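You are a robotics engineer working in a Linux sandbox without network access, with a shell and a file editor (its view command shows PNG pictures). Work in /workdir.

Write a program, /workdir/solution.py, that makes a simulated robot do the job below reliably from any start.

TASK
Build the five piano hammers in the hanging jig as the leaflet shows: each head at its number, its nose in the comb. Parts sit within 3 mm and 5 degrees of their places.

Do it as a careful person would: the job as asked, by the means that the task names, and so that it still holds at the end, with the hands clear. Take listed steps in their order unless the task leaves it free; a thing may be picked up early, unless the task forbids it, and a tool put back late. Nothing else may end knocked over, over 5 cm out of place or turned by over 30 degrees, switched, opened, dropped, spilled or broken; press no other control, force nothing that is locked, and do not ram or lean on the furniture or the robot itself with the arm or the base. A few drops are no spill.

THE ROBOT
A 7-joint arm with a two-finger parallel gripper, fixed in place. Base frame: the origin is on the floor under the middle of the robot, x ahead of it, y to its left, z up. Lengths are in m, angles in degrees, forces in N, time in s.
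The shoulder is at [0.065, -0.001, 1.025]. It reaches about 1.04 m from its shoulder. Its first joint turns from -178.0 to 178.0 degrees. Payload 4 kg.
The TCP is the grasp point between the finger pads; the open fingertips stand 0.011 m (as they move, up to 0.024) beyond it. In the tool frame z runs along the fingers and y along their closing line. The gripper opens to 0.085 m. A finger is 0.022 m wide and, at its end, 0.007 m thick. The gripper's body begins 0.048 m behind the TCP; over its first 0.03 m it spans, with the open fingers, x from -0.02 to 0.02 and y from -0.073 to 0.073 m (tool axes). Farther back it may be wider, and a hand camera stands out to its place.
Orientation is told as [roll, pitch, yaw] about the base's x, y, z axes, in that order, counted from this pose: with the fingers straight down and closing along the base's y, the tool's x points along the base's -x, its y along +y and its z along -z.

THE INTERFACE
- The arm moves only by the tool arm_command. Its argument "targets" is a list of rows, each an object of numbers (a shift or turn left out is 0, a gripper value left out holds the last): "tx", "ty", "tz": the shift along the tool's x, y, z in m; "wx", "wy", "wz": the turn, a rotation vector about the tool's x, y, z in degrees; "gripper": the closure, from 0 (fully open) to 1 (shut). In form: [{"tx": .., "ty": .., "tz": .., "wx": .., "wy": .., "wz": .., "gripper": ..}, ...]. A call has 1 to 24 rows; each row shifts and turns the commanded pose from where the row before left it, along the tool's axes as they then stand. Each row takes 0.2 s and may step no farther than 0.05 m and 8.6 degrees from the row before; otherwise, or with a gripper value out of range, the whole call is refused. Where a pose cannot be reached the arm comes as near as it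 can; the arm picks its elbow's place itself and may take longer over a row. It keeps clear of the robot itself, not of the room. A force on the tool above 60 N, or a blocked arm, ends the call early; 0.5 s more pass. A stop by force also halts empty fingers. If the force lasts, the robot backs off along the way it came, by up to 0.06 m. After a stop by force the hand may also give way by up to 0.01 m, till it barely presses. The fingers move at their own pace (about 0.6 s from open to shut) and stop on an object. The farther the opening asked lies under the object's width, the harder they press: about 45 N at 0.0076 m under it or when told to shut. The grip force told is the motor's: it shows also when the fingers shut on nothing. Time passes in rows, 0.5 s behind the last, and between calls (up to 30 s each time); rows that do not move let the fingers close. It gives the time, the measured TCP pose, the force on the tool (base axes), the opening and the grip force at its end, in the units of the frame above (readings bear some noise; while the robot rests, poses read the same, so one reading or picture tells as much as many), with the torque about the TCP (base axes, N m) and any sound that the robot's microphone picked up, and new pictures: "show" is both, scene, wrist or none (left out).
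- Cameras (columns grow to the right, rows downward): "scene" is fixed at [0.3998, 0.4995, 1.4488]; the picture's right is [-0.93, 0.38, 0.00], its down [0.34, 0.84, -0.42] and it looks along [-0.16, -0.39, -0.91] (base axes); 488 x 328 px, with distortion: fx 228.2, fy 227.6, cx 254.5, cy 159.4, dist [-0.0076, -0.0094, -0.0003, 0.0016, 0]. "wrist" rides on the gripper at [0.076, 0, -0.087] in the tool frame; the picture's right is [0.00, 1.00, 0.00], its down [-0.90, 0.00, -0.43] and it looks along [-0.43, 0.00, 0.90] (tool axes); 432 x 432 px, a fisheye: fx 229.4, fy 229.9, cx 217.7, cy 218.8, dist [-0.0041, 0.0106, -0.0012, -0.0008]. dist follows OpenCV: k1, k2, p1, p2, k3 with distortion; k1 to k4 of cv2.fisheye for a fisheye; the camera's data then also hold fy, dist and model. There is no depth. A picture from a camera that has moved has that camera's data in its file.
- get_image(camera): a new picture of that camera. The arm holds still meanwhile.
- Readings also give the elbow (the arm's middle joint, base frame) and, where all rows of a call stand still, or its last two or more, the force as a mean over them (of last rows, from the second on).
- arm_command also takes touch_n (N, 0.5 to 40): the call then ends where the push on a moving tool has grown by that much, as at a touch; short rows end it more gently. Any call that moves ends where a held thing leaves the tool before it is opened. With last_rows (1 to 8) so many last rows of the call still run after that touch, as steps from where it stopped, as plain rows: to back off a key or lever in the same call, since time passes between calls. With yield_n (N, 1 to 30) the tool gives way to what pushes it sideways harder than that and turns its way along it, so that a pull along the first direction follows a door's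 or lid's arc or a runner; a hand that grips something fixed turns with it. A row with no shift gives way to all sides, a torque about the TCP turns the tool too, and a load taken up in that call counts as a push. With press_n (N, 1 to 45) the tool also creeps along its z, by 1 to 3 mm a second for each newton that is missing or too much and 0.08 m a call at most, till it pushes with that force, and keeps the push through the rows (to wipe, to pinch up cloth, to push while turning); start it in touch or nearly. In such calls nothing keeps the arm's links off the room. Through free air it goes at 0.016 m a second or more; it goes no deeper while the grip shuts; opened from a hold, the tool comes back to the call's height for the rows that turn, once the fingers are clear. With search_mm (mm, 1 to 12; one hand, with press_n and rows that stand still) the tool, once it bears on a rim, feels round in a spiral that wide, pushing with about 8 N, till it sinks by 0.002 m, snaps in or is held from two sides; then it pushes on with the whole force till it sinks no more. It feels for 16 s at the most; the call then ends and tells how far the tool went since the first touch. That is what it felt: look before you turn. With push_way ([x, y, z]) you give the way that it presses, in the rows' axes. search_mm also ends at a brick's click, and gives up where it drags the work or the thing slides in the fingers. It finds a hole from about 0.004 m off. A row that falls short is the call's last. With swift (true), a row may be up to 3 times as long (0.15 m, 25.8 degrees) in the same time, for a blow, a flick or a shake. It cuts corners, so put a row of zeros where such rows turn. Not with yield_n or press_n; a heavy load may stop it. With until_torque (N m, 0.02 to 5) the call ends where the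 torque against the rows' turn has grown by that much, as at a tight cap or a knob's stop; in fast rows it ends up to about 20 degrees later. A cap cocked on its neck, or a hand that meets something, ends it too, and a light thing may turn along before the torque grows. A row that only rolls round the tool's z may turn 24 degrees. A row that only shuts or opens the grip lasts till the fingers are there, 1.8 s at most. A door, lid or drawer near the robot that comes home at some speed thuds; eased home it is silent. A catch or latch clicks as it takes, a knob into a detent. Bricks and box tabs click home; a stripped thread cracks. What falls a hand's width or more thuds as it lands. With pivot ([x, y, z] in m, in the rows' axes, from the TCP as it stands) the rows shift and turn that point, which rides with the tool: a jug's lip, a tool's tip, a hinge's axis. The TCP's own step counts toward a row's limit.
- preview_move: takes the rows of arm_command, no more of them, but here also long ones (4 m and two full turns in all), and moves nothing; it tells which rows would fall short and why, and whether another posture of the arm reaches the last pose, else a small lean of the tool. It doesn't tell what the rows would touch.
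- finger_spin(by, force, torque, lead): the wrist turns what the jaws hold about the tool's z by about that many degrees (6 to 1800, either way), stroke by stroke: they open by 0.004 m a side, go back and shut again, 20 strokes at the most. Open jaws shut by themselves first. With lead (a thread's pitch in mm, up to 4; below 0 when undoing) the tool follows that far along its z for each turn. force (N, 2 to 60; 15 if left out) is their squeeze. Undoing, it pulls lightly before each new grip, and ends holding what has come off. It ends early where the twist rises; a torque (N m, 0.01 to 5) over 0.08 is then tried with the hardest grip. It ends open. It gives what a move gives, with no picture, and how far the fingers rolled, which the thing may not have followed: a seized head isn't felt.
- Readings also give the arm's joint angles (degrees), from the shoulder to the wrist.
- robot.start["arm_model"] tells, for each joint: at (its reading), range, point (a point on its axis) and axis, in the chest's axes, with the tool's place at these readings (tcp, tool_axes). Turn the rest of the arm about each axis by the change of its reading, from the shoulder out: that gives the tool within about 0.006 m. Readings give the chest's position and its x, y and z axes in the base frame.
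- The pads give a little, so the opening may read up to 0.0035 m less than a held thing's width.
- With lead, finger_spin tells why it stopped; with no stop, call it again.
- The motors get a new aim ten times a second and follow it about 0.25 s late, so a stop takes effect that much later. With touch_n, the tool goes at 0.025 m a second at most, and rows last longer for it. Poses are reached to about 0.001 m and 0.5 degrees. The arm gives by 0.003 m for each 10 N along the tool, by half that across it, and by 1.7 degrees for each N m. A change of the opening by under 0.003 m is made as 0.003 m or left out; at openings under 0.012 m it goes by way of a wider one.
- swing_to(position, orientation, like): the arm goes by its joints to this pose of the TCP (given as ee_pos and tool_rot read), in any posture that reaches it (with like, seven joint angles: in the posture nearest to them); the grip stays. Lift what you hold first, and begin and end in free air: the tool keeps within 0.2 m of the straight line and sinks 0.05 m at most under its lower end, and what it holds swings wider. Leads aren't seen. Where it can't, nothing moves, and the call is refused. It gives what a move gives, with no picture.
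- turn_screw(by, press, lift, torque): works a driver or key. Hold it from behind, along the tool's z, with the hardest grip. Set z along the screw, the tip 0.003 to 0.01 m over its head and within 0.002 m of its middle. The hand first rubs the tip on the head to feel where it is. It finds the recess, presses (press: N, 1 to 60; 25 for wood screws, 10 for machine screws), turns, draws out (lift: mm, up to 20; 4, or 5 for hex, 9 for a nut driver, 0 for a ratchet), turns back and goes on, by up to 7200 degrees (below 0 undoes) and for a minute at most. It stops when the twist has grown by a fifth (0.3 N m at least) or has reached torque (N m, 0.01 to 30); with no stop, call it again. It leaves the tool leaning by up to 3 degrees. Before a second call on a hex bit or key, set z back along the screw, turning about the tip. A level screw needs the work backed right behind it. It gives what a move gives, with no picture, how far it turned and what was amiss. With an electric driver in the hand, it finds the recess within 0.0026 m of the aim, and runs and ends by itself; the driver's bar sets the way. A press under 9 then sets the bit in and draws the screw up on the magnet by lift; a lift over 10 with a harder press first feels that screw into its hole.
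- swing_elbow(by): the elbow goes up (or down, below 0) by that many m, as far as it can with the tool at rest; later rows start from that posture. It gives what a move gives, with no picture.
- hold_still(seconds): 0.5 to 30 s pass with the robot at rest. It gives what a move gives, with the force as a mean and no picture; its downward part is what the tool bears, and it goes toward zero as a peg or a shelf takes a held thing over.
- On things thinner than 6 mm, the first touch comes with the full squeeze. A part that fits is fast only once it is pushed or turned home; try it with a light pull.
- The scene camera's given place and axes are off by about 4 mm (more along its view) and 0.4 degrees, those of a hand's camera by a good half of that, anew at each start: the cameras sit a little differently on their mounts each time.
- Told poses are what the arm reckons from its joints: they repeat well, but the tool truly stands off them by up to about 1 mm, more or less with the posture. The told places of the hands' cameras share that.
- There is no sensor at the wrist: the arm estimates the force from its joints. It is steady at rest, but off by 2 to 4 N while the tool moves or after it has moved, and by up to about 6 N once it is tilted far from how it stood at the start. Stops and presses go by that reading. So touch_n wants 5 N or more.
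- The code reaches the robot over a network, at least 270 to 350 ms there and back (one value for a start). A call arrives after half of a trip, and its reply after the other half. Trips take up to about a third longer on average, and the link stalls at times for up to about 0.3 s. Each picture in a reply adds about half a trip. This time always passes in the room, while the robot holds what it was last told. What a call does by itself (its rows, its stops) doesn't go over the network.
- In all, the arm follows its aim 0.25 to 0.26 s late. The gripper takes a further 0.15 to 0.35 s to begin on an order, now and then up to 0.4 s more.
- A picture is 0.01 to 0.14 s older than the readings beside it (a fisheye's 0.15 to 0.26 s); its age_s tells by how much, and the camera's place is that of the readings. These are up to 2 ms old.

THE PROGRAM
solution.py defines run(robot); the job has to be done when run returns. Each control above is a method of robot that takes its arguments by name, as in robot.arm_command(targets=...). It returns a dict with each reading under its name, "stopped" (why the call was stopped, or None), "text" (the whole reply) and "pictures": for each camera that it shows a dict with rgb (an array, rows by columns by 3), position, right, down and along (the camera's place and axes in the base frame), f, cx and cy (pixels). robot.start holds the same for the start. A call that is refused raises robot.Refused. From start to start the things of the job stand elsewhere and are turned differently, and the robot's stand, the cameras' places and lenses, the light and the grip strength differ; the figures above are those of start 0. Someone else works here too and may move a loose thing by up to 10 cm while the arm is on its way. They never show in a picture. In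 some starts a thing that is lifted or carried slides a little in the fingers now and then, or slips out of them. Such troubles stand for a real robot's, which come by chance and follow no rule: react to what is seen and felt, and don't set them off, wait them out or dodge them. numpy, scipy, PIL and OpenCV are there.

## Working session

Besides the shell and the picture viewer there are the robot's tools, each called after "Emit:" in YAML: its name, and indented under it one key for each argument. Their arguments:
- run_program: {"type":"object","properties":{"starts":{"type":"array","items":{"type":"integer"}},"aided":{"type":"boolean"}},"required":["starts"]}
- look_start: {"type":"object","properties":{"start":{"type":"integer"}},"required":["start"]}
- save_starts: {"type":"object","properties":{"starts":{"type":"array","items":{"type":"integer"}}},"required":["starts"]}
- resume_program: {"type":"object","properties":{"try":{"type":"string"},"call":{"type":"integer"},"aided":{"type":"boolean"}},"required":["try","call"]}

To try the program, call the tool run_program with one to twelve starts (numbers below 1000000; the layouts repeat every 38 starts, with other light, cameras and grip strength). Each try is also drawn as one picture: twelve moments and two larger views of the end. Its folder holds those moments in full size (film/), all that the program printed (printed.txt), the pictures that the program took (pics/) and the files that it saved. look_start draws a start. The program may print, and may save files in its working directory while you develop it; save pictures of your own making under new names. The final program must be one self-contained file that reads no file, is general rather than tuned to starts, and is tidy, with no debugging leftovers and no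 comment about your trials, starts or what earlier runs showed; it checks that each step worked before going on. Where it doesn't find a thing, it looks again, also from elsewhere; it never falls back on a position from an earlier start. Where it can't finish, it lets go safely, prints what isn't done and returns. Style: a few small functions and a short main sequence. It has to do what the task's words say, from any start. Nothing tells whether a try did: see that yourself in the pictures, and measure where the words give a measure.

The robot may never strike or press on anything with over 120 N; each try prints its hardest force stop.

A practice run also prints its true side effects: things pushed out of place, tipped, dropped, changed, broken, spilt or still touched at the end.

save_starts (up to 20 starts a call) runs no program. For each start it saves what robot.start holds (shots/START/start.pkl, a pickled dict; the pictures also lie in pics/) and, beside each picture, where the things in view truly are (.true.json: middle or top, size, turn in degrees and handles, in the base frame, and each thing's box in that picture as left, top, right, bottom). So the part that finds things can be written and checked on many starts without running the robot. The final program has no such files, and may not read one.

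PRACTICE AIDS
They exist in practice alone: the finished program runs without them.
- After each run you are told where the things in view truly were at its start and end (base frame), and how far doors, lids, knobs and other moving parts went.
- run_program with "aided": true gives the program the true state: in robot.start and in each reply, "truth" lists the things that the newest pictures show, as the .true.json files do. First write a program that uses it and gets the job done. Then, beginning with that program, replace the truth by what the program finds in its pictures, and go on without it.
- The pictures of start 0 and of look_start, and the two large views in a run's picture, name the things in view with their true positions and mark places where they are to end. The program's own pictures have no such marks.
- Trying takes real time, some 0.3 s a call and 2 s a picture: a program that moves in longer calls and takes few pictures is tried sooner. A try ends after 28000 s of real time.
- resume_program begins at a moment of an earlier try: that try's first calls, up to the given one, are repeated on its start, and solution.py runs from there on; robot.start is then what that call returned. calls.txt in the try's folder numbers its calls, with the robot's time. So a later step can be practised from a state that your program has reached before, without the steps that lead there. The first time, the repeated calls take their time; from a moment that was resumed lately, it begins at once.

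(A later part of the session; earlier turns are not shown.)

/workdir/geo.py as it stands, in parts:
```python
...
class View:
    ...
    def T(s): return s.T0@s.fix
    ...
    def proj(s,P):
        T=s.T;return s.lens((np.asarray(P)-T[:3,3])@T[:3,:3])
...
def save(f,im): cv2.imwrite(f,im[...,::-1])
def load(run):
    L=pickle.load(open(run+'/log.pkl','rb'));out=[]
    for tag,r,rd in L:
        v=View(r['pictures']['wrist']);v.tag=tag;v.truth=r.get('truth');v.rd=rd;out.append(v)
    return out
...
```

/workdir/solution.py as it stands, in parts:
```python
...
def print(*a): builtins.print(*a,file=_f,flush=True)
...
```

```bash
cd /workdir && cat fitlib.py && cat caljig.py && cat findjig.py && cat mont.py && cat solution.py
```

```text
from geo import *
from scipy.ndimage import map_coordinates
class Shape:
    "edges with a fixed number of samples, so that dimensions can be fitted; units mm"
    def __init__(s): s.P=[];s.D=[];s.r=[];s.solids=[];s.tag=[];s.N=[]
    def line(s,a,b,n,tag='',r=0,N=None):
        a,b=np.array(a,float),np.array(b,float)
        for t in (np.arange(n)+1)/(n+1):
            s.P.append(a+(b-a)*t);s.D.append((b-a)/np.linalg.norm(b-a));s.r.append(r);s.tag.append(tag);s.N.append(N if N is not None else (0,0,0))
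    def loop(s,pts,ns,tag='',N=None):
        for i in range(len(pts)):
            if ns[i%len(ns)]: s.line(pts[i],pts[(i+1)%len(pts)],ns[i%len(ns)],tag,N=N)
    def prism(s,poly,lo,hi,axis,ns,nv,tag='',caps=(1,1)):
        poly=np.array(poly,float)
        f=lambda h:np.insert(poly,axis,h,1)
        A,B=f(lo),f(hi)
        for c,X in zip(caps,(A,B)):
            if c: s.loop(X,ns,tag)
        for i,(a,b) in enumerate(zip(A,B)):
            if nv[i%len(nv)]: s.line(a,b,nv[i%len(nv)],tag)
        from scipy.spatial import ConvexHull
        s.solids.append(np.unique(ConvexHull(np.vstack([A,B])/1000).equations.round(9),axis=0))
    def box(s,x,y,z,ns=(3,3),nv=(2,),tag='',caps=(1,1)):
        s.prism([(x[0],y[0]),(x[1],y[0]),(x[1],y[1]),(x[0],y[1])],z[0],z[1],2,ns,nv,tag,caps)
    def done(s):
        s.P=np.array(s.P)/1000;s.D=np.array(s.D);s.r=np.array(s.r)/1000;s.tag=np.array(s.tag);s.N=np.array(s.N,float);return s
def hidden(P,c,solids,eps=2e-4):
    h=np.zeros(len(P),bool);d=c-P
    for E in solids:
        a=P@E[:,:3].T+E[:,3]+eps;b=d@E[:,:3].T
        with np.errstate(all='ignore'): t=-a/b
        lo=np.where(b<0,t,0).max(1);hi=np.where(b>0,t,1).min(1)
        h|=np.maximum(lo,0)<np.minimum(hi,1)
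    return h
def pts(m,T,v):
    c=app(np.linalg.inv(T),v.T[:3,3]);w=np.cross(m.D,c-m.P);w/=np.linalg.norm(w,axis=1)[:,None]
    return m.P+w*m.r[:,None],c
def blackmask(v):
    if not hasattr(v,'mask'):
        g=cv2.GaussianBlur(v.rgb,(0,0),1).astype(int)
        m=np.zeros(g.shape[:2],np.uint8)
        L=np.array([(0,215),(110,250),(135,256),(156,256),(163,286),(148,330),(140,345),(216,345)]);R=L*[-1,1]+[438,0]
        cv2.fillPoly(m,[np.vstack([L,R[::-1],[(432,432),(0,432)]]).astype(np.int32)],1)
        v.mask=m>0
    return v.mask
def measure(m,T,v,L=4,mask=True):
    P,c=pts(m,T,v)
    ok=~hidden(P,c,m.solids)&(((c-P)*m.N).sum(1)>=0)
    uv=v.proj(app(T,P));t=v.proj(app(T,P+m.D*1e-3))-uv
    ln=np.linalg.norm(t,axis=1);t/=ln[:,None]+1e-9;n=t[:,::-1]*[1,-1]
    ok&=(np.hypot(*(uv-216).T)<225)&(uv>4).all(1)&(uv<427).all(1)&(ln>.2)
    ii=np.clip(uv.round().astype(int),0,431)
    if mask: ok&=~blackmask(v)[ii[:,1],ii[:,0]]
    if not hasattr(v,'sm'): v.sm=cv2.GaussianBlur(v.rgb.astype(np.float32),(0,0),.6)
    s=np.arange(-L-1,L+1.01,.25)
    prof=0
    for k in (-1,0,1):
        g=(uv[:,None]+n[:,None]*s[None,:,None]+k*t[:,None]).astype(np.float32)
        prof=prof+cv2.remap(v.sm,g[...,0],g[...,1],cv2.INTER_CUBIC)/3
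    G=np.linalg.norm(prof[:,4:]-prof[:,:-4],axis=2);s=s[2:-2]
    pk=(G[:,1:-1]>=G[:,:-2])&(G[:,1:-1]>G[:,2:])
    sc=np.where(pk,np.sqrt(G[:,1:-1])*np.exp(-.5*(s[1:-1]/L*1.3)**2),0);j=sc.argmax(1)+1;I=np.arange(len(j))
    a,b,cc=G[I,j-1],G[I,j],G[I,j+1]
    d=s[j]+.25*.5*(a-cc)/np.minimum(a-2*b+cc,-1e-6)
    ok&=(sc.max(1)>0)&(b>8)
    return ok,uv+n*d[:,None],n,np.minimum(b/30,1),uv
def draw(v,ms,box,s=5):
    im=cv2.resize(v.rgb,None,fx=s,fy=s,interpolation=cv2.INTER_CUBIC)
    for ok,q,n,w,uv in ms:
        for a in uv[ok]: cv2.circle(im,tuple(((a+.5)*s-.5).round().astype(int)),1,(255,0,255),-1)
    return im[box[1]*s:box[3]*s,box[0]*s:box[2]*s][::-1,::-1]
def calib(make,dims,free,items,fix=None,Ls=(4,3,2,2,1.5),pv=.0004,verbose=True):
    """items: list of [T, views, mask of free pose dof]"""
    allv=list({id(v):v for it in items for v in it[1]}.values())
    fixv=np.zeros(6) if fix is None else fix.copy()
    dv=np.zeros((len(allv),3));T0={id(v):v.T0.copy() for v in allv}
    def setup(x):
        d=dict(dims);d.update(zip(free,x[:len(free)]));k=len(free)
        Ts=[]
        for it in items:
            Ts.append(it[0]@twist(x[k:k+6]*it[2]/1000));k+=6
        F=twist(x[k:k+6]/1000);k+=6
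        for v in allv:
            v.fix=F;v.T0=T0[id(v)].copy();v.T0[:3,3]+=x[k:k+3]/1000;k+=3
        return make(d),Ts,d
    x=np.r_[[dims[f] for f in free],np.zeros(6*len(items)),fixv,dv.ravel()].astype(float);x0=x.copy()
    sig=np.r_[np.ones(len(free))*5,np.ones(6*len(items))*100,[2.5]*3+[5]*3 if fix is None else [.1]*3+[.3]*3,np.ones(dv.size)*pv*1000]
    for L in Ls:
        m,Ts,d=setup(x)
        M=[[measure(m,T,v,L) for v in it[1]] for T,it in zip(Ts,items)]
        def res(x):
            m,Ts,d=setup(x);r=[]
            for T,it,Ms in zip(Ts,items,M):
                for v,(ok,q,n,w,_) in zip(it[1],Ms):
                    P,c=pts(m,T,v);r.append((((v.proj(app(T,P))-q)*n).sum(1)*w)[ok])
            return np.concatenate(r)
        for _ in range(2):
            r=res(x);J=np.array([(res(x+np.eye(len(x))[i]*.01)-r)/.01 for i in range(len(x))]).T
            dx=np.zeros(len(x))
            for _ in range(6):
                e=r+J@dx;W=1/(1+(e/(.2*L))**2)/.6**2
                H=J.T@(J*W[:,None])+np.diag(sig**-2.);dx=-np.linalg.solve(H,J.T@(W*r)+(x-x0)/sig**2)
            x=x+dx
    m,Ts,d=setup(x);r=res(x);sd=np.sqrt(np.diag(np.linalg.inv(H)));k=len(free)+6*len(items)
    if verbose:
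        print('n',len(r),'med',np.median(abs(r)).round(3));print({f:(round(float(d[f]),2),round(float(s),2)) for f,s in zip(free,sd)})
        print('fix',x[k:k+6].round(2),sd[k:k+6].round(2),'view rms',x[k+6:].std().round(2))
        for T in Ts: print(T[:3,3].round(4),Rot.from_matrix(T[:3,:3]).as_euler('ZYX',degrees=True).round(2))
    return m,Ts,d,x[k:k+6]
from fitlib import *
def jig(d):
    g=type('o',(),d);s=Shape()
    s.box((g.bx0,g.bx1),(-g.by,g.by),(0,g.bz),(10,16),(0,),'base')
    s.box((g.rx0,g.rx1),(-g.ry,g.ry),(g.bz,g.rz),(5,16),(2,),'rail')
    s.box((g.cx0,g.cx1),(-g.cy,g.cy),(g.cz0,g.cz1),(3,14),(2,),'bar')
    for y in (-1,1): s.box((g.px0,g.px1),(y*g.py0,y*g.py1),(g.bz,g.cz0),(2,2),(8,),'post',(1,0))
    for k in range(-2,3):
        y=k*g.pitch
        s.loop([(-g.hx,y-g.hy,g.rz),(g.hx,y-g.hy,g.rz),(g.hx,y+g.hy,g.rz),(-g.hx,y+g.hy,g.rz)],(5,3),'pocket')
        s.loop([(g.lx0,y-g.ly,g.bz),(g.lx1,y-g.ly,g.bz),(g.lx1,y+g.ly,g.bz),(g.lx0,y+g.ly,g.bz)],(2,3),'label')
        for e in (-1,1): s.box((g.tx,g.cx0),(y+e*g.ty0,y+e*g.ty1),(g.tz0,g.tz1),(2,0),(3,),'tooth')
    return s.done()
dims=dict(bx0=-50,bx1=95,by=129,bz=15,rx0=-19,rx1=19,ry=109,rz=31,cx0=63,cx1=83,cy=109,cz0=140,cz1=166,px0=63,px1=83,py0=95,py1=109,pitch=41,hx=11.5,hy=7,lx0=-41,lx1=-26,ly=12,tx=51,ty0=7.5,ty1=10.5,tz0=140,tz1=164)
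if __name__=='__main__':
    V=load('runs/005_start0')[:16]
    T=pose([.4805,.1693,.74],rz(0))
    m,Ts,d,fx=calib(jig,dims,list(dims),[[T,V,np.array([1,1,0,0,0,1])]],Ls=(6,5,4,3,3,2,2,1.5))
    pickle.dump((d,Ts,fx),open('jigfit.pkl','wb'))
    ims=[draw(V[i],[measure(m,Ts[0],V[i],2)],(60,90,370,340),3) for i in (2,11,12,13)]
    save('v/a.png',np.vstack([np.hstack(ims[:2]),np.hstack(ims[2:])]))
from geo import *
def jig_guesses(v,n=3,res=.004):
    T=pose([0,0,.762]);r=(-.9,.9)
    im=np.log(v.ortho(T,r,r,res).astype(np.float32)+12)
    im=np.dstack([im.mean(2),1.5*(im[...,0]-im[...,2]),2*(im[...,0]-im[...,1])])
    k=38;g=np.arange(-k,k+1)*res;X,Y=np.meshgrid(g,-g)
    best=np.full(im.shape[:2],-1.)[k:-k,k:-k];arg=np.zeros_like(best)
    for a in range(0,360,5):
        c,s=np.cos(np.radians(a)),np.sin(np.radians(a));x,y=c*X+s*Y,c*Y-s*X
        t=np.zeros(X.shape+(3,),np.float32)
        t[(x>-.05)&(x<.095)&(abs(y)<.13)]=(.3,.9,.35)
        t[(abs(x)<.02)&(abs(y)<.11)]=(-.5,.9,.7)
        t[(abs(x)<.012)&(abs(y)<.1)&(abs((y+.021)%.042-.021)<.007)]=(-1.1,.6,.5)
        m=((x>-.066)&(x<.06)&(abs(y)<.146)).astype(np.float32)
        t=(cv2.GaussianBlur(t,(0,0),.8)-t[m>0].mean(0))*m[...,None]
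        num=cv2.matchTemplate(im,t,cv2.TM_CCORR)
        var=cv2.matchTemplate((im**2).sum(2),m,cv2.TM_CCORR)-sum(cv2.matchTemplate(np.ascontiguousarray(im[...,i]),m,cv2.TM_CCORR)**2 for i in range(3))/m.sum()
        sc=num/np.sqrt((np.maximum(var,0)+.02*m.sum())*(t**2).sum())
        arg[sc>best]=a;best=np.maximum(best,sc)
    out=[]
    for _ in range(n):
        i,j=np.unravel_index(best.argmax(),best.shape)
        out.append((round(best[i,j],2),round(r[0]+(j+k)*res,3),round(r[1]-(i+k)*res,3),arg[i,j]))
        best[max(i-15,0):i+15,max(j-15,0):j+15]=-1
    return out
if __name__=='__main__':
    from truths import things
    J={}
    for i in range(38):
        d=pickle.load(open(f'shots/{i}/start.pkl','rb'))
        a=jig_guesses(View(d['pictures']['scene']),2);b=jig_guesses(View(d['pictures']['wrist']),1)
        print(i,[float(x) for x in a[0]],a[1][0],'|',[float(x) for x in b[0]])
        J[i]=max(a+b)
    pickle.dump(J,open('jigs.pkl','wb'))
import sys,cv2,glob,numpy as np
def mont(files,dst,s=2,cols=2,box=None,rot=True):
    ims=[]
    for f in files:
        im=cv2.imread(f)
        if box: im=im[box[1]:box[3],box[0]:box[2]]
        im=cv2.resize(im,None,fx=s,fy=s,interpolation=cv2.INTER_CUBIC)
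        if rot: im=im[::-1,::-1].copy()
        cv2.putText(im,f.split('/')[-1][:3],(3,14),0,.5,(0,255,255),1)
        ims.append(im)
    while len(ims)%cols: ims.append(ims[0]*0)
    cv2.imwrite(dst,np.vstack([np.hstack(ims[i:i+cols]) for i in range(0,len(ims),cols)]))
import builtins
_f=open("out.txt","w")
def print(*a): builtins.print(*a,file=_f,flush=True)
import numpy as np, cv2, pickle
from scipy.spatial.transform import Rotation as Rot
UP=np.array([0,0,1.]);R0=np.diag([-1.,1,-1])
def pose(p=(0,0,0),R=np.eye(3)):
    T=np.eye(4);T[:3,:3]=R;T[:3,3]=p;return T
def rz(a): return Rot.from_euler('z',a,degrees=True).as_matrix()
def app(T,P): return np.asarray(P)@T[:3,:3].T+T[:3,3]
def down(yaw,pitch=0,roll=0): return Rot.from_euler('xyz',[roll,pitch,yaw],degrees=True).as_matrix()@R0
def u(a): return np.array([np.cos(np.radians(a)),np.sin(np.radians(a)),0])
class Chain:
    def __init__(s,start):
        m=start['arm_model'];C=pose(start['chest position'],np.array(start['chest axes']).T)
        s.at=np.radians(m['at']);s.lim=np.radians(m['range']);s.pt=app(C,m['point']);s.ax=np.array(m['axis'])@C[:3,:3].T
        s.ax/=np.linalg.norm(s.ax,axis=1)[:,None]
        s.tool=C@pose(m['tcp'],Rot.from_matrix(np.array(m['tool_axes']).T).as_matrix())
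    def fk(s,Q):
        n=len(Q);R=np.tile(np.eye(3),(n,1,1));t=np.zeros((n,3));P=[];A=[]
        for i in range(7):
            P.append(R@s.pt[i]+t);A.append(R@s.ax[i])
            K=np.cross(np.eye(3),s.ax[i]);a=(Q[:,i]-s.at[i])[:,None,None]
            R=R@(np.eye(3)+np.sin(a)*K+(1-np.cos(a))*(K@K));t=P[-1]-R@s.pt[i]
        return R@s.tool[:3,:3],R@s.tool[:3,3]+t,np.stack(P,1),np.stack(A,1)
    def strain(s,Q):
        margin=np.radians([20,10,20,8,25,10,35]);w=np.array([0,0,1,0,.5,0,0])
        over=np.maximum(Q-s.lim[:,1]+margin,0)+np.minimum(Q-s.lim[:,0]-margin,0)
        return np.hstack([Q*w,1.5*over/margin]),w**2+(over!=0)*(1.5/margin)**2,Q*w**2+over*(1.5/margin)**2
    def solve(s,T,Q,steps=40,easy=1.):
        for _ in range(steps):
            R,p,P,A=s.fk(Q)
            e=np.hstack([(T[:,:3,3]-p)*4,Rot.from_matrix(T[:,:3,:3]@R.transpose(0,2,1)).as_rotvec()])*100
            J=np.concatenate([np.cross(A,p[:,None]-P)*4,A],2)*100
            r,h,g=s.strain(Q)
            d=np.linalg.solve(J@J.transpose(0,2,1)+(easy*h+1)[:,None]*np.eye(7),(J@e[...,None])-easy*g[...,None])[...,0]
            Q=np.clip(Q+d/np.maximum(1,abs(d).max(1,keepdims=True)/.4),*s.lim.T)
        return Q,(r**2).sum(1)+(e**2).sum(1)*10
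    def postures(s,T):
        T=np.reshape(T,(-1,4,4));az=np.arctan2(T[:,1,3]-s.pt[0,1],T[:,0,3]-s.pt[0,0])
        seeds=np.radians([[0,30,0,95,0,60,100],[0,30,0,95,0,60,-100]])
        Q=(seeds[:,None]+az[:,None]*np.eye(7)[0]).reshape(-1,7)
        Q,c=s.solve(np.tile(T,(2,1,1)),Q);Q=Q.reshape(2,-1,7);c=c.reshape(2,-1);k=c.argmin(0);i=np.arange(len(T))
        return Q[k,i],c[k,i]
class Arm:
    def __init__(s,robot):
        s.robot=robot;s.r=robot.start;s.T=s.measured();s.log=[];s.ch=Chain(robot.start)
    def measured(s): return pose(s.r['ee_pos'],down(*s.r['tool_rot'][::-1]))
    def rep(s,k):
        M=s.measured();print(k,s.T[:3,3].round(3),'err',((M-s.T)[:3,3]*1000).round(1),np.degrees(Rot.from_matrix(M[:3,:3]@s.T[:3,:3].T).as_rotvec()).round(1),s.r['joint angles'],s.r['stopped'],s.r['t'])
    def swing(s,T):
        Q,c=s.ch.postures(T)
        try: s.r=s.robot.swing_to(position=T[:3,3].tolist(),orientation=Rot.from_matrix(T[:3,:3]@R0).as_euler('xyz',degrees=True).tolist(),like=np.degrees(Q[0]).tolist())
        except s.robot.Refused as e: print('refused',e,np.degrees(Q[0]).round(),c);return False
        s.T=T;s.rep('swing');print('    like',np.degrees(Q[0]).round(),c.round(2));return True
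    def line(s,T,rest=1):
        d=T[:3,3]-s.T[:3,3];rv=Rot.from_matrix(s.T[:3,:3].T@T[:3,:3]).as_rotvec()
        n=int(max(1,np.ceil(np.linalg.norm(d)/.045),np.ceil(np.degrees(np.linalg.norm(rv))/8)))
        rows=[dict(zip(('tx','ty','tz','wx','wy','wz'),np.r_[(s.T[:3,:3]@Rot.from_rotvec(rv*i/n).as_matrix()).T@d/n,np.degrees(rv)/n].tolist())) for i in range(n)]+[{}]*rest
        for i in range(0,len(rows),24): s.r=s.robot.arm_command(targets=rows[i:i+24])
        s.T=T;s.rep('line')
    def look(s,tag=''):
        r=s.robot.get_image(camera='wrist');s.log.append((tag,r,s.r));return r
    def save(s): pickle.dump(s.log,open('log.pkl','wb'))
KEY=[(0.1574, 0.4323, 1.0736, 0.476, 0.164, 0.0), (0.3757, -0.0142, 1.1564, 0.428, 0.164, 0.0), (0.4318, 0.1579, 1.0992, 0.428, 0.22, 0.0), (0.412, 0.1686, 1.0867, 0.428, 0.172, 0.0), (0.1435, 0.3479, 1.1461, 0.44, 0.136, 0.0), (0.4119, 0.248, 1.0867, 0.428, 0.072, 0.0), (0.4208, -0.0126, 1.0719, 0.432, 0.216, 0.0), (0.4595, 0.0191, 1.107, 0.476, 0.168, 0.0), (0.0593, -0.3717, 1.1041, 0.112, -0.384, 270.0), (0.4337, 0.036, 1.1016, 0.464, 0.288, 45.0), (0.4121, 0.1734, 1.0743, 0.476, 0.02, 0.0), (0.4342, -0.0096, 1.1201, 0.428, 0.168, 0.0), (0.4203, -0.1863, 1.1501, 0.42, -0.324, 315.0), (0.4596, 0.0106, 1.1185, 0.476, 0.168, 0.0), (-0.0463, -0.3738, 1.0954, 0.168, -0.38, 270.0), (0.3808, 0.2575, 1.1311, 0.476, -0.08, 0.0), (0.4487, -0.1011, 1.1132, 0.232, -0.382, 270.0), (0.3882, -0.1751, 1.152, 0.076, -0.382, 270.0), (0.0593, 0.3716, 1.1118, 0.424, 0.172, 0.0), (-0.0191, -0.4419, 1.0529, 0.116, -0.432, 270.0), (0.3645, -0.0935, 1.1581, 0.132, -0.368, 270.0), (0.1777, 0.3317, 1.1006, 0.472, 0.132, 0.0), (0.3449, 0.3039, 1.0962, 0.472, 0.028, 0.0), (0.4597, -0.0099, 1.1127, 0.48, 0.216, 0.0), (0.2722, -0.3609, 1.0582, 0.172, -0.38,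 270.0), (0.2008, 0.4137, 1.0836, 0.604, 0.284, 45.0), (0.3152, -0.2913, 1.1502, 0.268, -0.384, 270.0), (0.4536, -0.3002, 1.0938, 0.12, -0.382, 270.0), (0.3755, -0.0139, 1.1364, 0.424, 0.26, 0.0), (0.2285, 0.2994, 1.1485, 0.424, 0.168, 0.0), (0.3919, 0.2405, 1.138, 0.476, 0.216, 0.0), (0.0909, 0.3645, 1.1293, 0.472, 0.136, 0.0), (0.3315, 0.2775, 1.1093, 0.428, 0.268, 0.0), (0.227, 0.2996, 1.1287, 0.516, 0.128, 0.0), (0.4141, -0.0927, 1.1042, 0.168, -0.38, 270.0), (0.3746, -0.0367, 1.1442, 0.476, 0.068, 0.0), (0.4539, -0.1326, 1.0555, 0.524, -0.032, 0.0), (0.0859, -0.4493, 1.0585, 0.072, -0.384, 270.0)]

def run(robot):
    a=Arm(robot)
    K=np.array(KEY);k=K[np.linalg.norm(K[:,:3]-robot.start['ee_pos'],axis=1).argmin()];J=pose([k[3],k[4],.74],rz(k[5]))
    seen={}
    def look(tag):
        for t in a.look(tag)['truth']: seen[(t['name'],tuple(np.round(t['centre'],2)))]=t
    for x,y,z,yaw,pitch in ((0,0,.40,0,0),(0,.06,.29,-90,0),(0,-.2,.28,-90,0),(.05,-.2,.28,-170,0),(.05,.2,.28,-180,0),(0,.2,.28,90,0),(0,-.06,.28,90,0),(-.08,-.17,.27,20,-10),(-.08,.17,.27,-20,-10)):
        if a.swing(J@pose([x,y,z],down(yaw,pitch))): a.line(a.T);look('survey')
    for (n,_),t in list(seen.items()):
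        if n=='hammer head' and not(t['tilt']==3 and abs(t['centre'][2]-.778)<.002):
            c=np.array(t['centre']);az=np.degrees(np.arctan2(c[1],c[0]-.06))
            if not a.swing(pose([c[0],c[1],1.0],down(az-90))): continue
            near=abs(app(np.linalg.inv(J),c)[1])<.2
            for dx,dy in ((0,-.05),(.07,.05),(-.04,.02)):
                a.line(pose(np.r_[c[:2],.94 if near else .89]+dx*u(az-90)+dy*u(az),down(az-90)));look('head')
            a.line(pose([c[0],c[1],1.0],down(az-90)))
    a.save()
```

```bash
cd /workdir && ls runs/ runs/009_start9 runs/009_start9/pics | head -80; python -c "
import pickle
L=pickle.load(open('runs/009_start9/log.pkl','rb'))
for t,r,rd in L: print(t,[ (x['name'][:6]) for x in r['truth']].__len__(), rd['ee_pos'])
for x in L[0][1]['truth']: print(x)
"
```

```text
runs/:
002_start1
004_start0
005_start0
006_start0
007_start29
008_start0
009_start9
010_start11
010_start14
010_start15
010_start2
010_start20
010_start21
010_start24
010_start27
010_start30
010_start34
010_start35
010_start5

runs/009_start9:
calls.txt
film
film.png
log.pkl
pics
printed.txt
solution.py

runs/009_start9/pics:
000_scene.json
000_scene.png
000_wrist.json
000_wrist.png
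004_wrist.json
004_wrist.png
008_wrist.json
008_wrist.png
012_wrist.json
012_wrist.png
016_wrist.json
016_wrist.png
020_wrist.json
020_wrist.png
024_wrist.json
024_wrist.png
028_wrist.json
028_wrist.png
031_wrist.json
031_wrist.png
036_wrist.json
036_wrist.png
040_wrist.json
040_wrist.png
042_wrist.json
042_wrist.png
045_wrist.json
045_wrist.png
050_wrist.json
050_wrist.png
052_wrist.json
052_wrist.png
054_wrist.json
054_wrist.png
survey 16 [0.4639, 0.2882, 1.1398]
survey 16 [0.4215, 0.3308, 1.0301]
survey 16 [0.6053, 0.1464, 1.0203]
survey 16 [0.6406, 0.1822, 1.0202]
survey 16 [0.3578, 0.4653, 1.0196]
survey 16 [0.3224, 0.4297, 1.0195]
survey 16 [0.5065, 0.2455, 1.02]
survey 16 [0.527, 0.1112, 1.0099]
survey 16 [0.2872, 0.3514, 1.0099]
head 16 [0.5404, 0.1864, 0.9401]
head 16 [0.6591, 0.1579, 0.9398]
head 16 [0.591, 0.2502, 0.9404]
head 16 [0.5741, -0.031, 0.8899]
head 16 [0.6708, -0.1066, 0.8901]
head 16 [0.6472, 0.0049, 0.8904]
{'name': 'hammer butt', 'centre': [0.33, 0.223, 0.758], 'size': [0.012, 0.048, 0.036], 'yaw': -169.0, 'tilt': 0, 'foot_top_z': [0.74, 0.776]}
{'name': 'hammer shank', 'centre': [0.24, 0.391, 0.803], 'size': [0.006, 0.006, 0.115], 'yaw': -48.0, 'tilt': 0, 'foot_top_z': [0.746, 0.861]}
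{'name': 'hammer head', 'centre': [0.587, 0.205, 0.754], 'size': [0.011, 0.077, 0.04], 'yaw': 136.0, 'tilt': 111, 'foot_top_z': [0.737, 0.77]}
{'name': 'hammer butt', 'centre': [0.445, 0.073, 0.758], 'size': [0.012, 0.048, 0.036], 'yaw': -107.0, 'tilt': 0, 'foot_top_z': [0.74, 0.776]}
{'name': 'hammer shank', 'centre': [0.27, 0.418, 0.803], 'size': [0.006, 0.006, 0.115], 'yaw': -48.0, 'tilt': 0, 'foot_top_z': [0.746, 0.861]}
{'name': 'hammer head', 'centre': [0.625, -0.034, 0.754], 'size': [0.011, 0.077, 0.034], 'yaw': 36.0, 'tilt': 11, 'foot_top_z': [0.73, 0.778]}
{'name': 'hammer butt', 'centre': [0.606, 0.36, 0.758], 'size': [0.012, 0.048, 0.036], 'yaw': 1.0, 'tilt': 0, 'foot_top_z': [0.74, 0.776]}
{'name': 'hammer shank', 'centre': [0.3, 0.444, 0.803], 'size': [0.006, 0.006, 0.115], 'yaw': -48.0, 'tilt': 0, 'foot_top_z': [0.746, 0.861]}
{'name': 'hammer head', 'centre': [0.737, 0.18, 0.778], 'size': [0.011, 0.077, 0.028], 'yaw': -132.0, 'tilt': 3, 'foot_top_z': [0.762, 0.794]}
{'name': 'hammer butt', 'centre': [0.364, 0.261, 0.758], 'size': [0.012, 0.048, 0.036], 'yaw': 43.0, 'tilt': 0, 'foot_top_z': [0.74, 0.776]}
{'name': 'hammer shank', 'centre': [0.33, 0.471, 0.803], 'size': [0.006, 0.006, 0.115], 'yaw': -48.0, 'tilt': 0, 'foot_top_z': [0.746, 0.861]}
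{'name': 'hammer head', 'centre': [0.648, 0.082, 0.778], 'size': [0.011, 0.077, 0.022], 'yaw': -132.0, 'tilt': 3, 'foot_top_z': [0.765, 0.791]}
{'name': 'hammer butt', 'centre': [0.5, 0.581, 0.758], 'size': [0.012, 0.048, 0.036], 'yaw': -32.0, 'tilt': 0, 'foot_top_z': [0.74, 0.776]}
{'name': 'hammer shank', 'centre': [0.36, 0.498, 0.803], 'size': [0.006, 0.006, 0.115], 'yaw': -48.0, 'tilt': 0, 'foot_top_z': [0.746, 0.861]}
{'name': 'hammer head', 'centre': [0.678, 0.115, 0.778], 'size': [0.011, 0.077, 0.017], 'yaw': -132.0, 'tilt': 3, 'foot_top_z': [0.768, 0.789]}
{'name': 'shank block', 'centre': [0.3, 0.444, 0.754], 'size': [0.04, 0.2, 0.028], 'yaw': -48.0, 'tilt': 0, 'foot_top_z': [0.74, 0.768]}
```

View /workdir/start0/pics/000_scene.png

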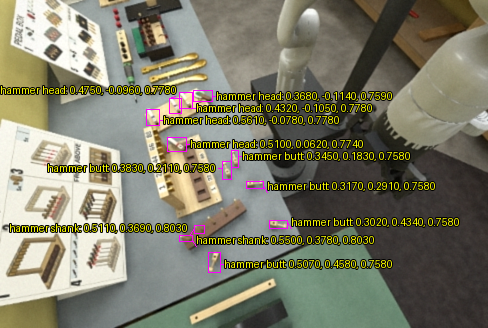

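```bash
cd /workdir && cat > sheet.py <<'E'
import sys,glob
from geo import *
def sheet(ims,dst,cols):
    while len(ims)%cols: ims.append(ims[0]*0)
    save(dst,np.vstack([np.hstack(ims[i:i+cols]) for i in range(0,len(ims),cols)]))
def crop(v,P,h=60,s=3,txt=''):
    uv=v.proj(P).round().astype(int);im=cv2.copyMakeBorder(v.rgb,200,200,200,200,0)
    uv=np.clip(uv,0,431)+200
    c=cv2.resize(im[uv[1]-h:uv[1]+h,uv[0]-h:uv[0]+h],None,fx=s,fy=s,interpolation=cv2.INTER_CUBIC)[::-1,::-1].copy()
    cv2.putText(c,txt,(3,14),0,.45,(255,255,0),1);return c
E
python - <<'E'
import sys;sys.path.insert(0,'/workdir')
from sheet import *
ims=[]
for run in ['009_start9']+['010_start%d'%i for i in (11,14,20,21,24,27,34,35,5,30)]:
    V=load('runs/'+run);H=[v for v in V if v.tag=='head']
    hs={tuple(np.round(t['centre'],2)):t for v in V for t in v.truth if t['name']=='hammer head' and t['tilt']>20}
    for t in hs.values():
        c=np.array(t['centre']);print(run,t['centre'],t['size'],t['yaw'],t['tilt'],t['foot_top_z'])
        Hs=sorted(H,key=lambda v:np.linalg.norm(v.T[:2,3]-c[:2]))[:3]
        for v in Hs[:2]: ims.append(crop(v,c,55,3,run[9:]+' t%d'%t['tilt']))
sheet(ims[:24],'v/a.png',6)
print(len(ims))
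E
```

```text
009_start9 [0.587, 0.205, 0.754] [0.011, 0.077, 0.04] 136.0 111 [0.737, 0.77]
010_start11 [0.438, 0.029, 0.753] [0.011, 0.077, 0.04] 91.0 112 [0.738, 0.769]
010_start14 [0.035, -0.37, 0.756] [0.011, 0.077, 0.04] 1.0 115 [0.737, 0.775]
010_start20 [-0.022, -0.395, 0.752] [0.011, 0.077, 0.04] 0.0 113 [0.735, 0.77]
010_start21 [0.547, -0.137, 0.759] [0.011, 0.077, 0.04] 99.0 90 [0.754, 0.765]
010_start21 [0.372, -0.114, 0.745] [0.011, 0.077, 0.034] 114.0 90 [0.74, 0.751]
010_start24 [0.038, -0.401, 0.757] [0.011, 0.077, 0.04] 75.0 90 [0.752, 0.763]
010_start27 [-0.08, -0.378, 0.752] [0.011, 0.077, 0.04] 16.0 97 [0.738, 0.767]
010_start34 [-0.009, -0.414, 0.755] [0.011, 0.077, 0.04] -176.0 120 [0.739, 0.771]
010_start35 [0.517, -0.072, 0.754] [0.011, 0.077, 0.04] -90.0 98 [0.738, 0.771]
010_start35 [0.322, -0.176, 0.755] [0.011, 0.077, 0.034] -19.0 90 [0.74, 0.769]
010_start5 [0.28, -0.159, 0.755] [0.011, 0.077, 0.034] -12.0 94 [0.739, 0.77]
010_start30 [0.258, -0.036, 0.752] [0.011, 0.077, 0.034] -73.0 24 [0.721, 0.784]
26
```

View /workdir/v/a.png

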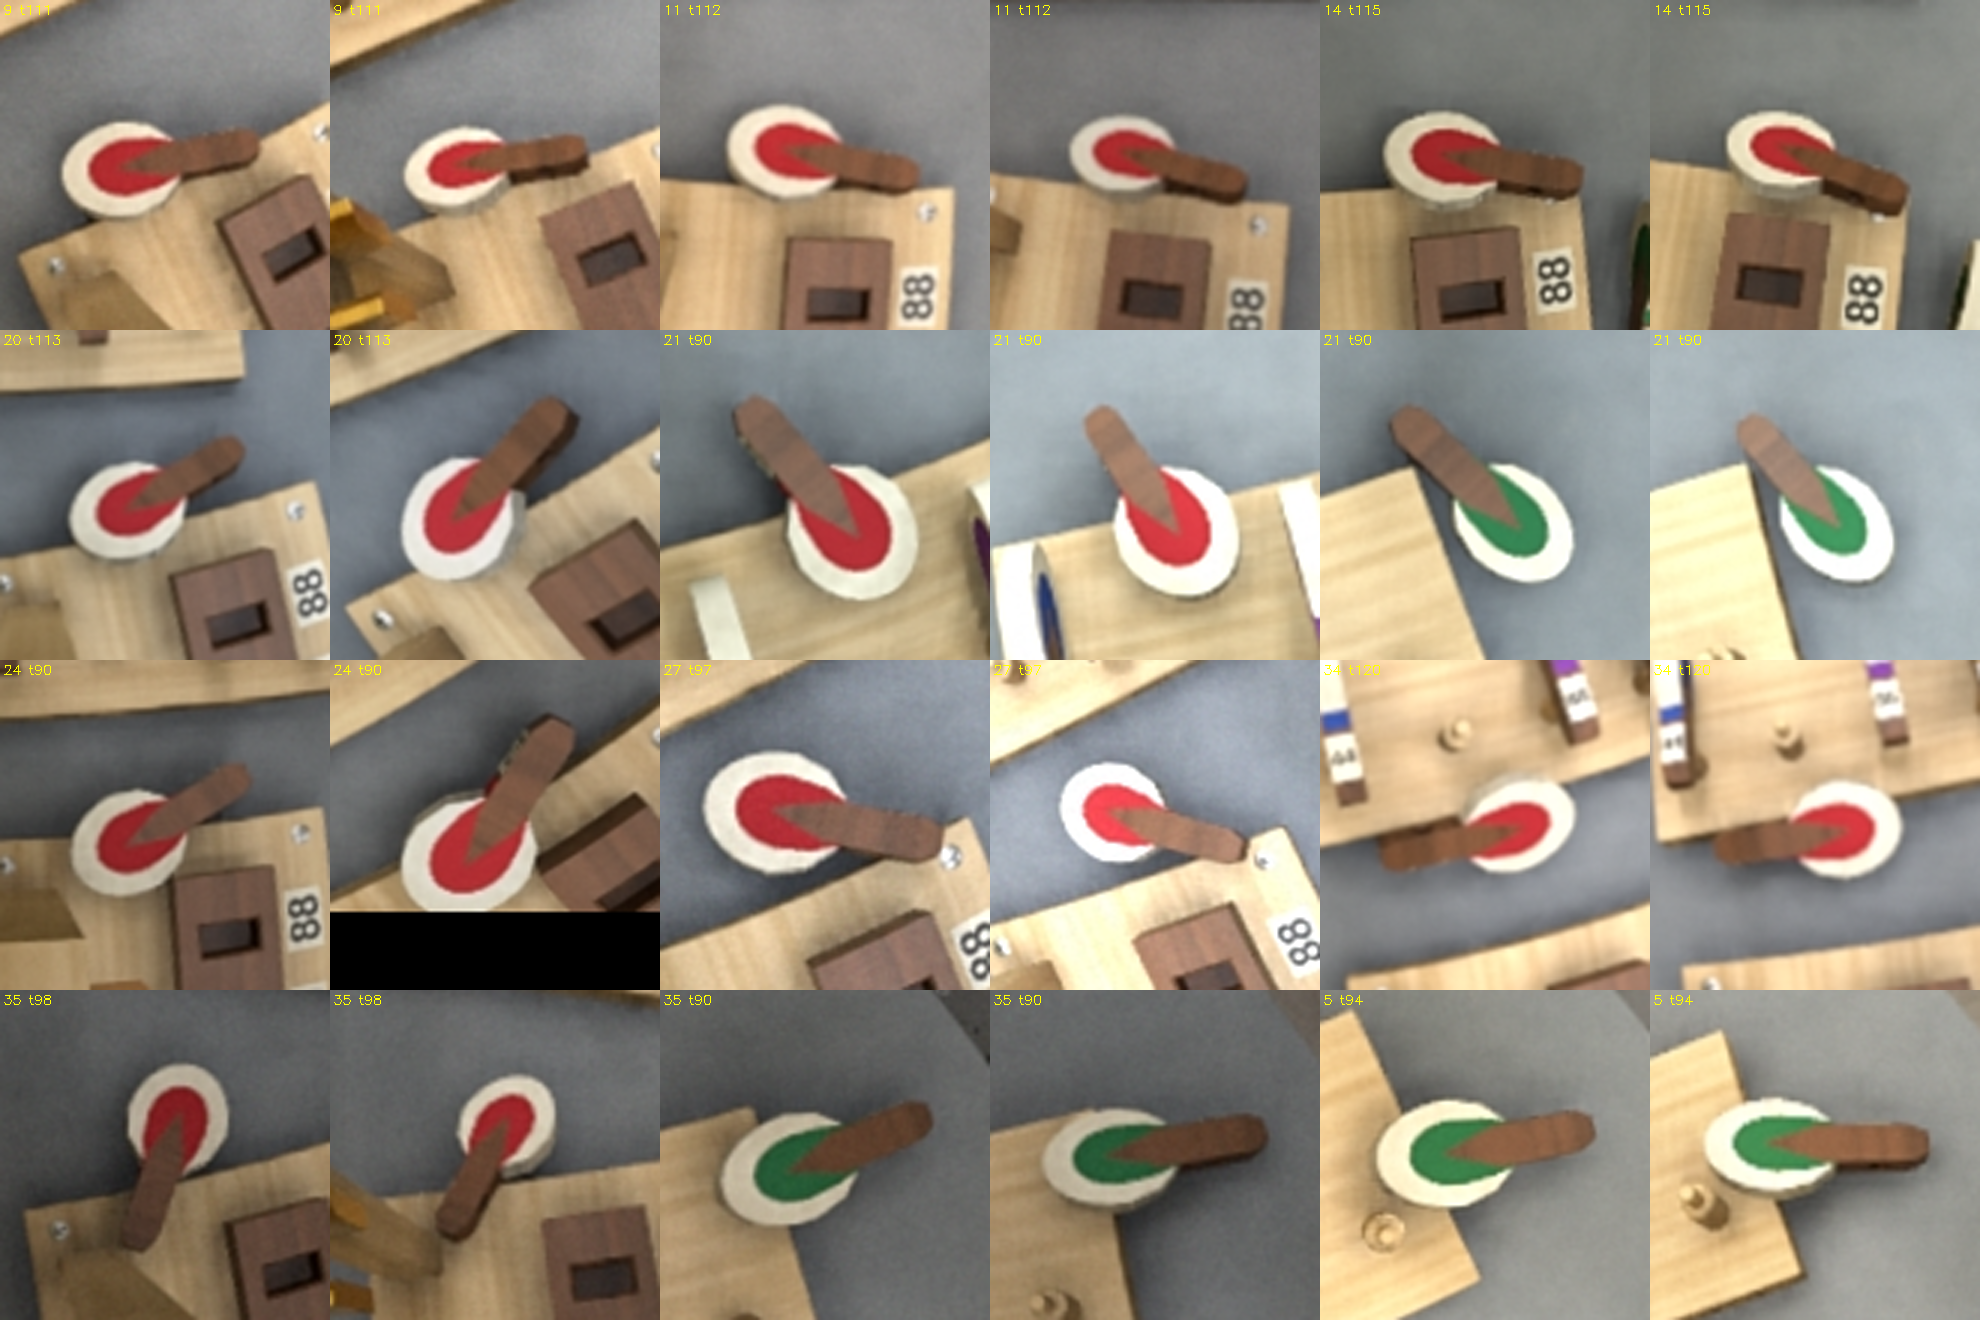

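```bash
cd /workdir && python - <<'E'
from sheet import *
V=load('runs/010_start35')
sheet([v.rgb[::-1,::-1].copy() for v in V if v.tag=='survey'][:9],'v/a.png',3)
ims=[]
for run in ['009_start9']+['010_start%d'%i for i in (11,14,15,20,21,24,27,34,35,5,30)]:
    V=load('runs/'+run);ims.append(V[0].rgb[::-1,::-1].copy())
sheet(ims,'v/b.png',4)
E
```

```text
(no output)
```

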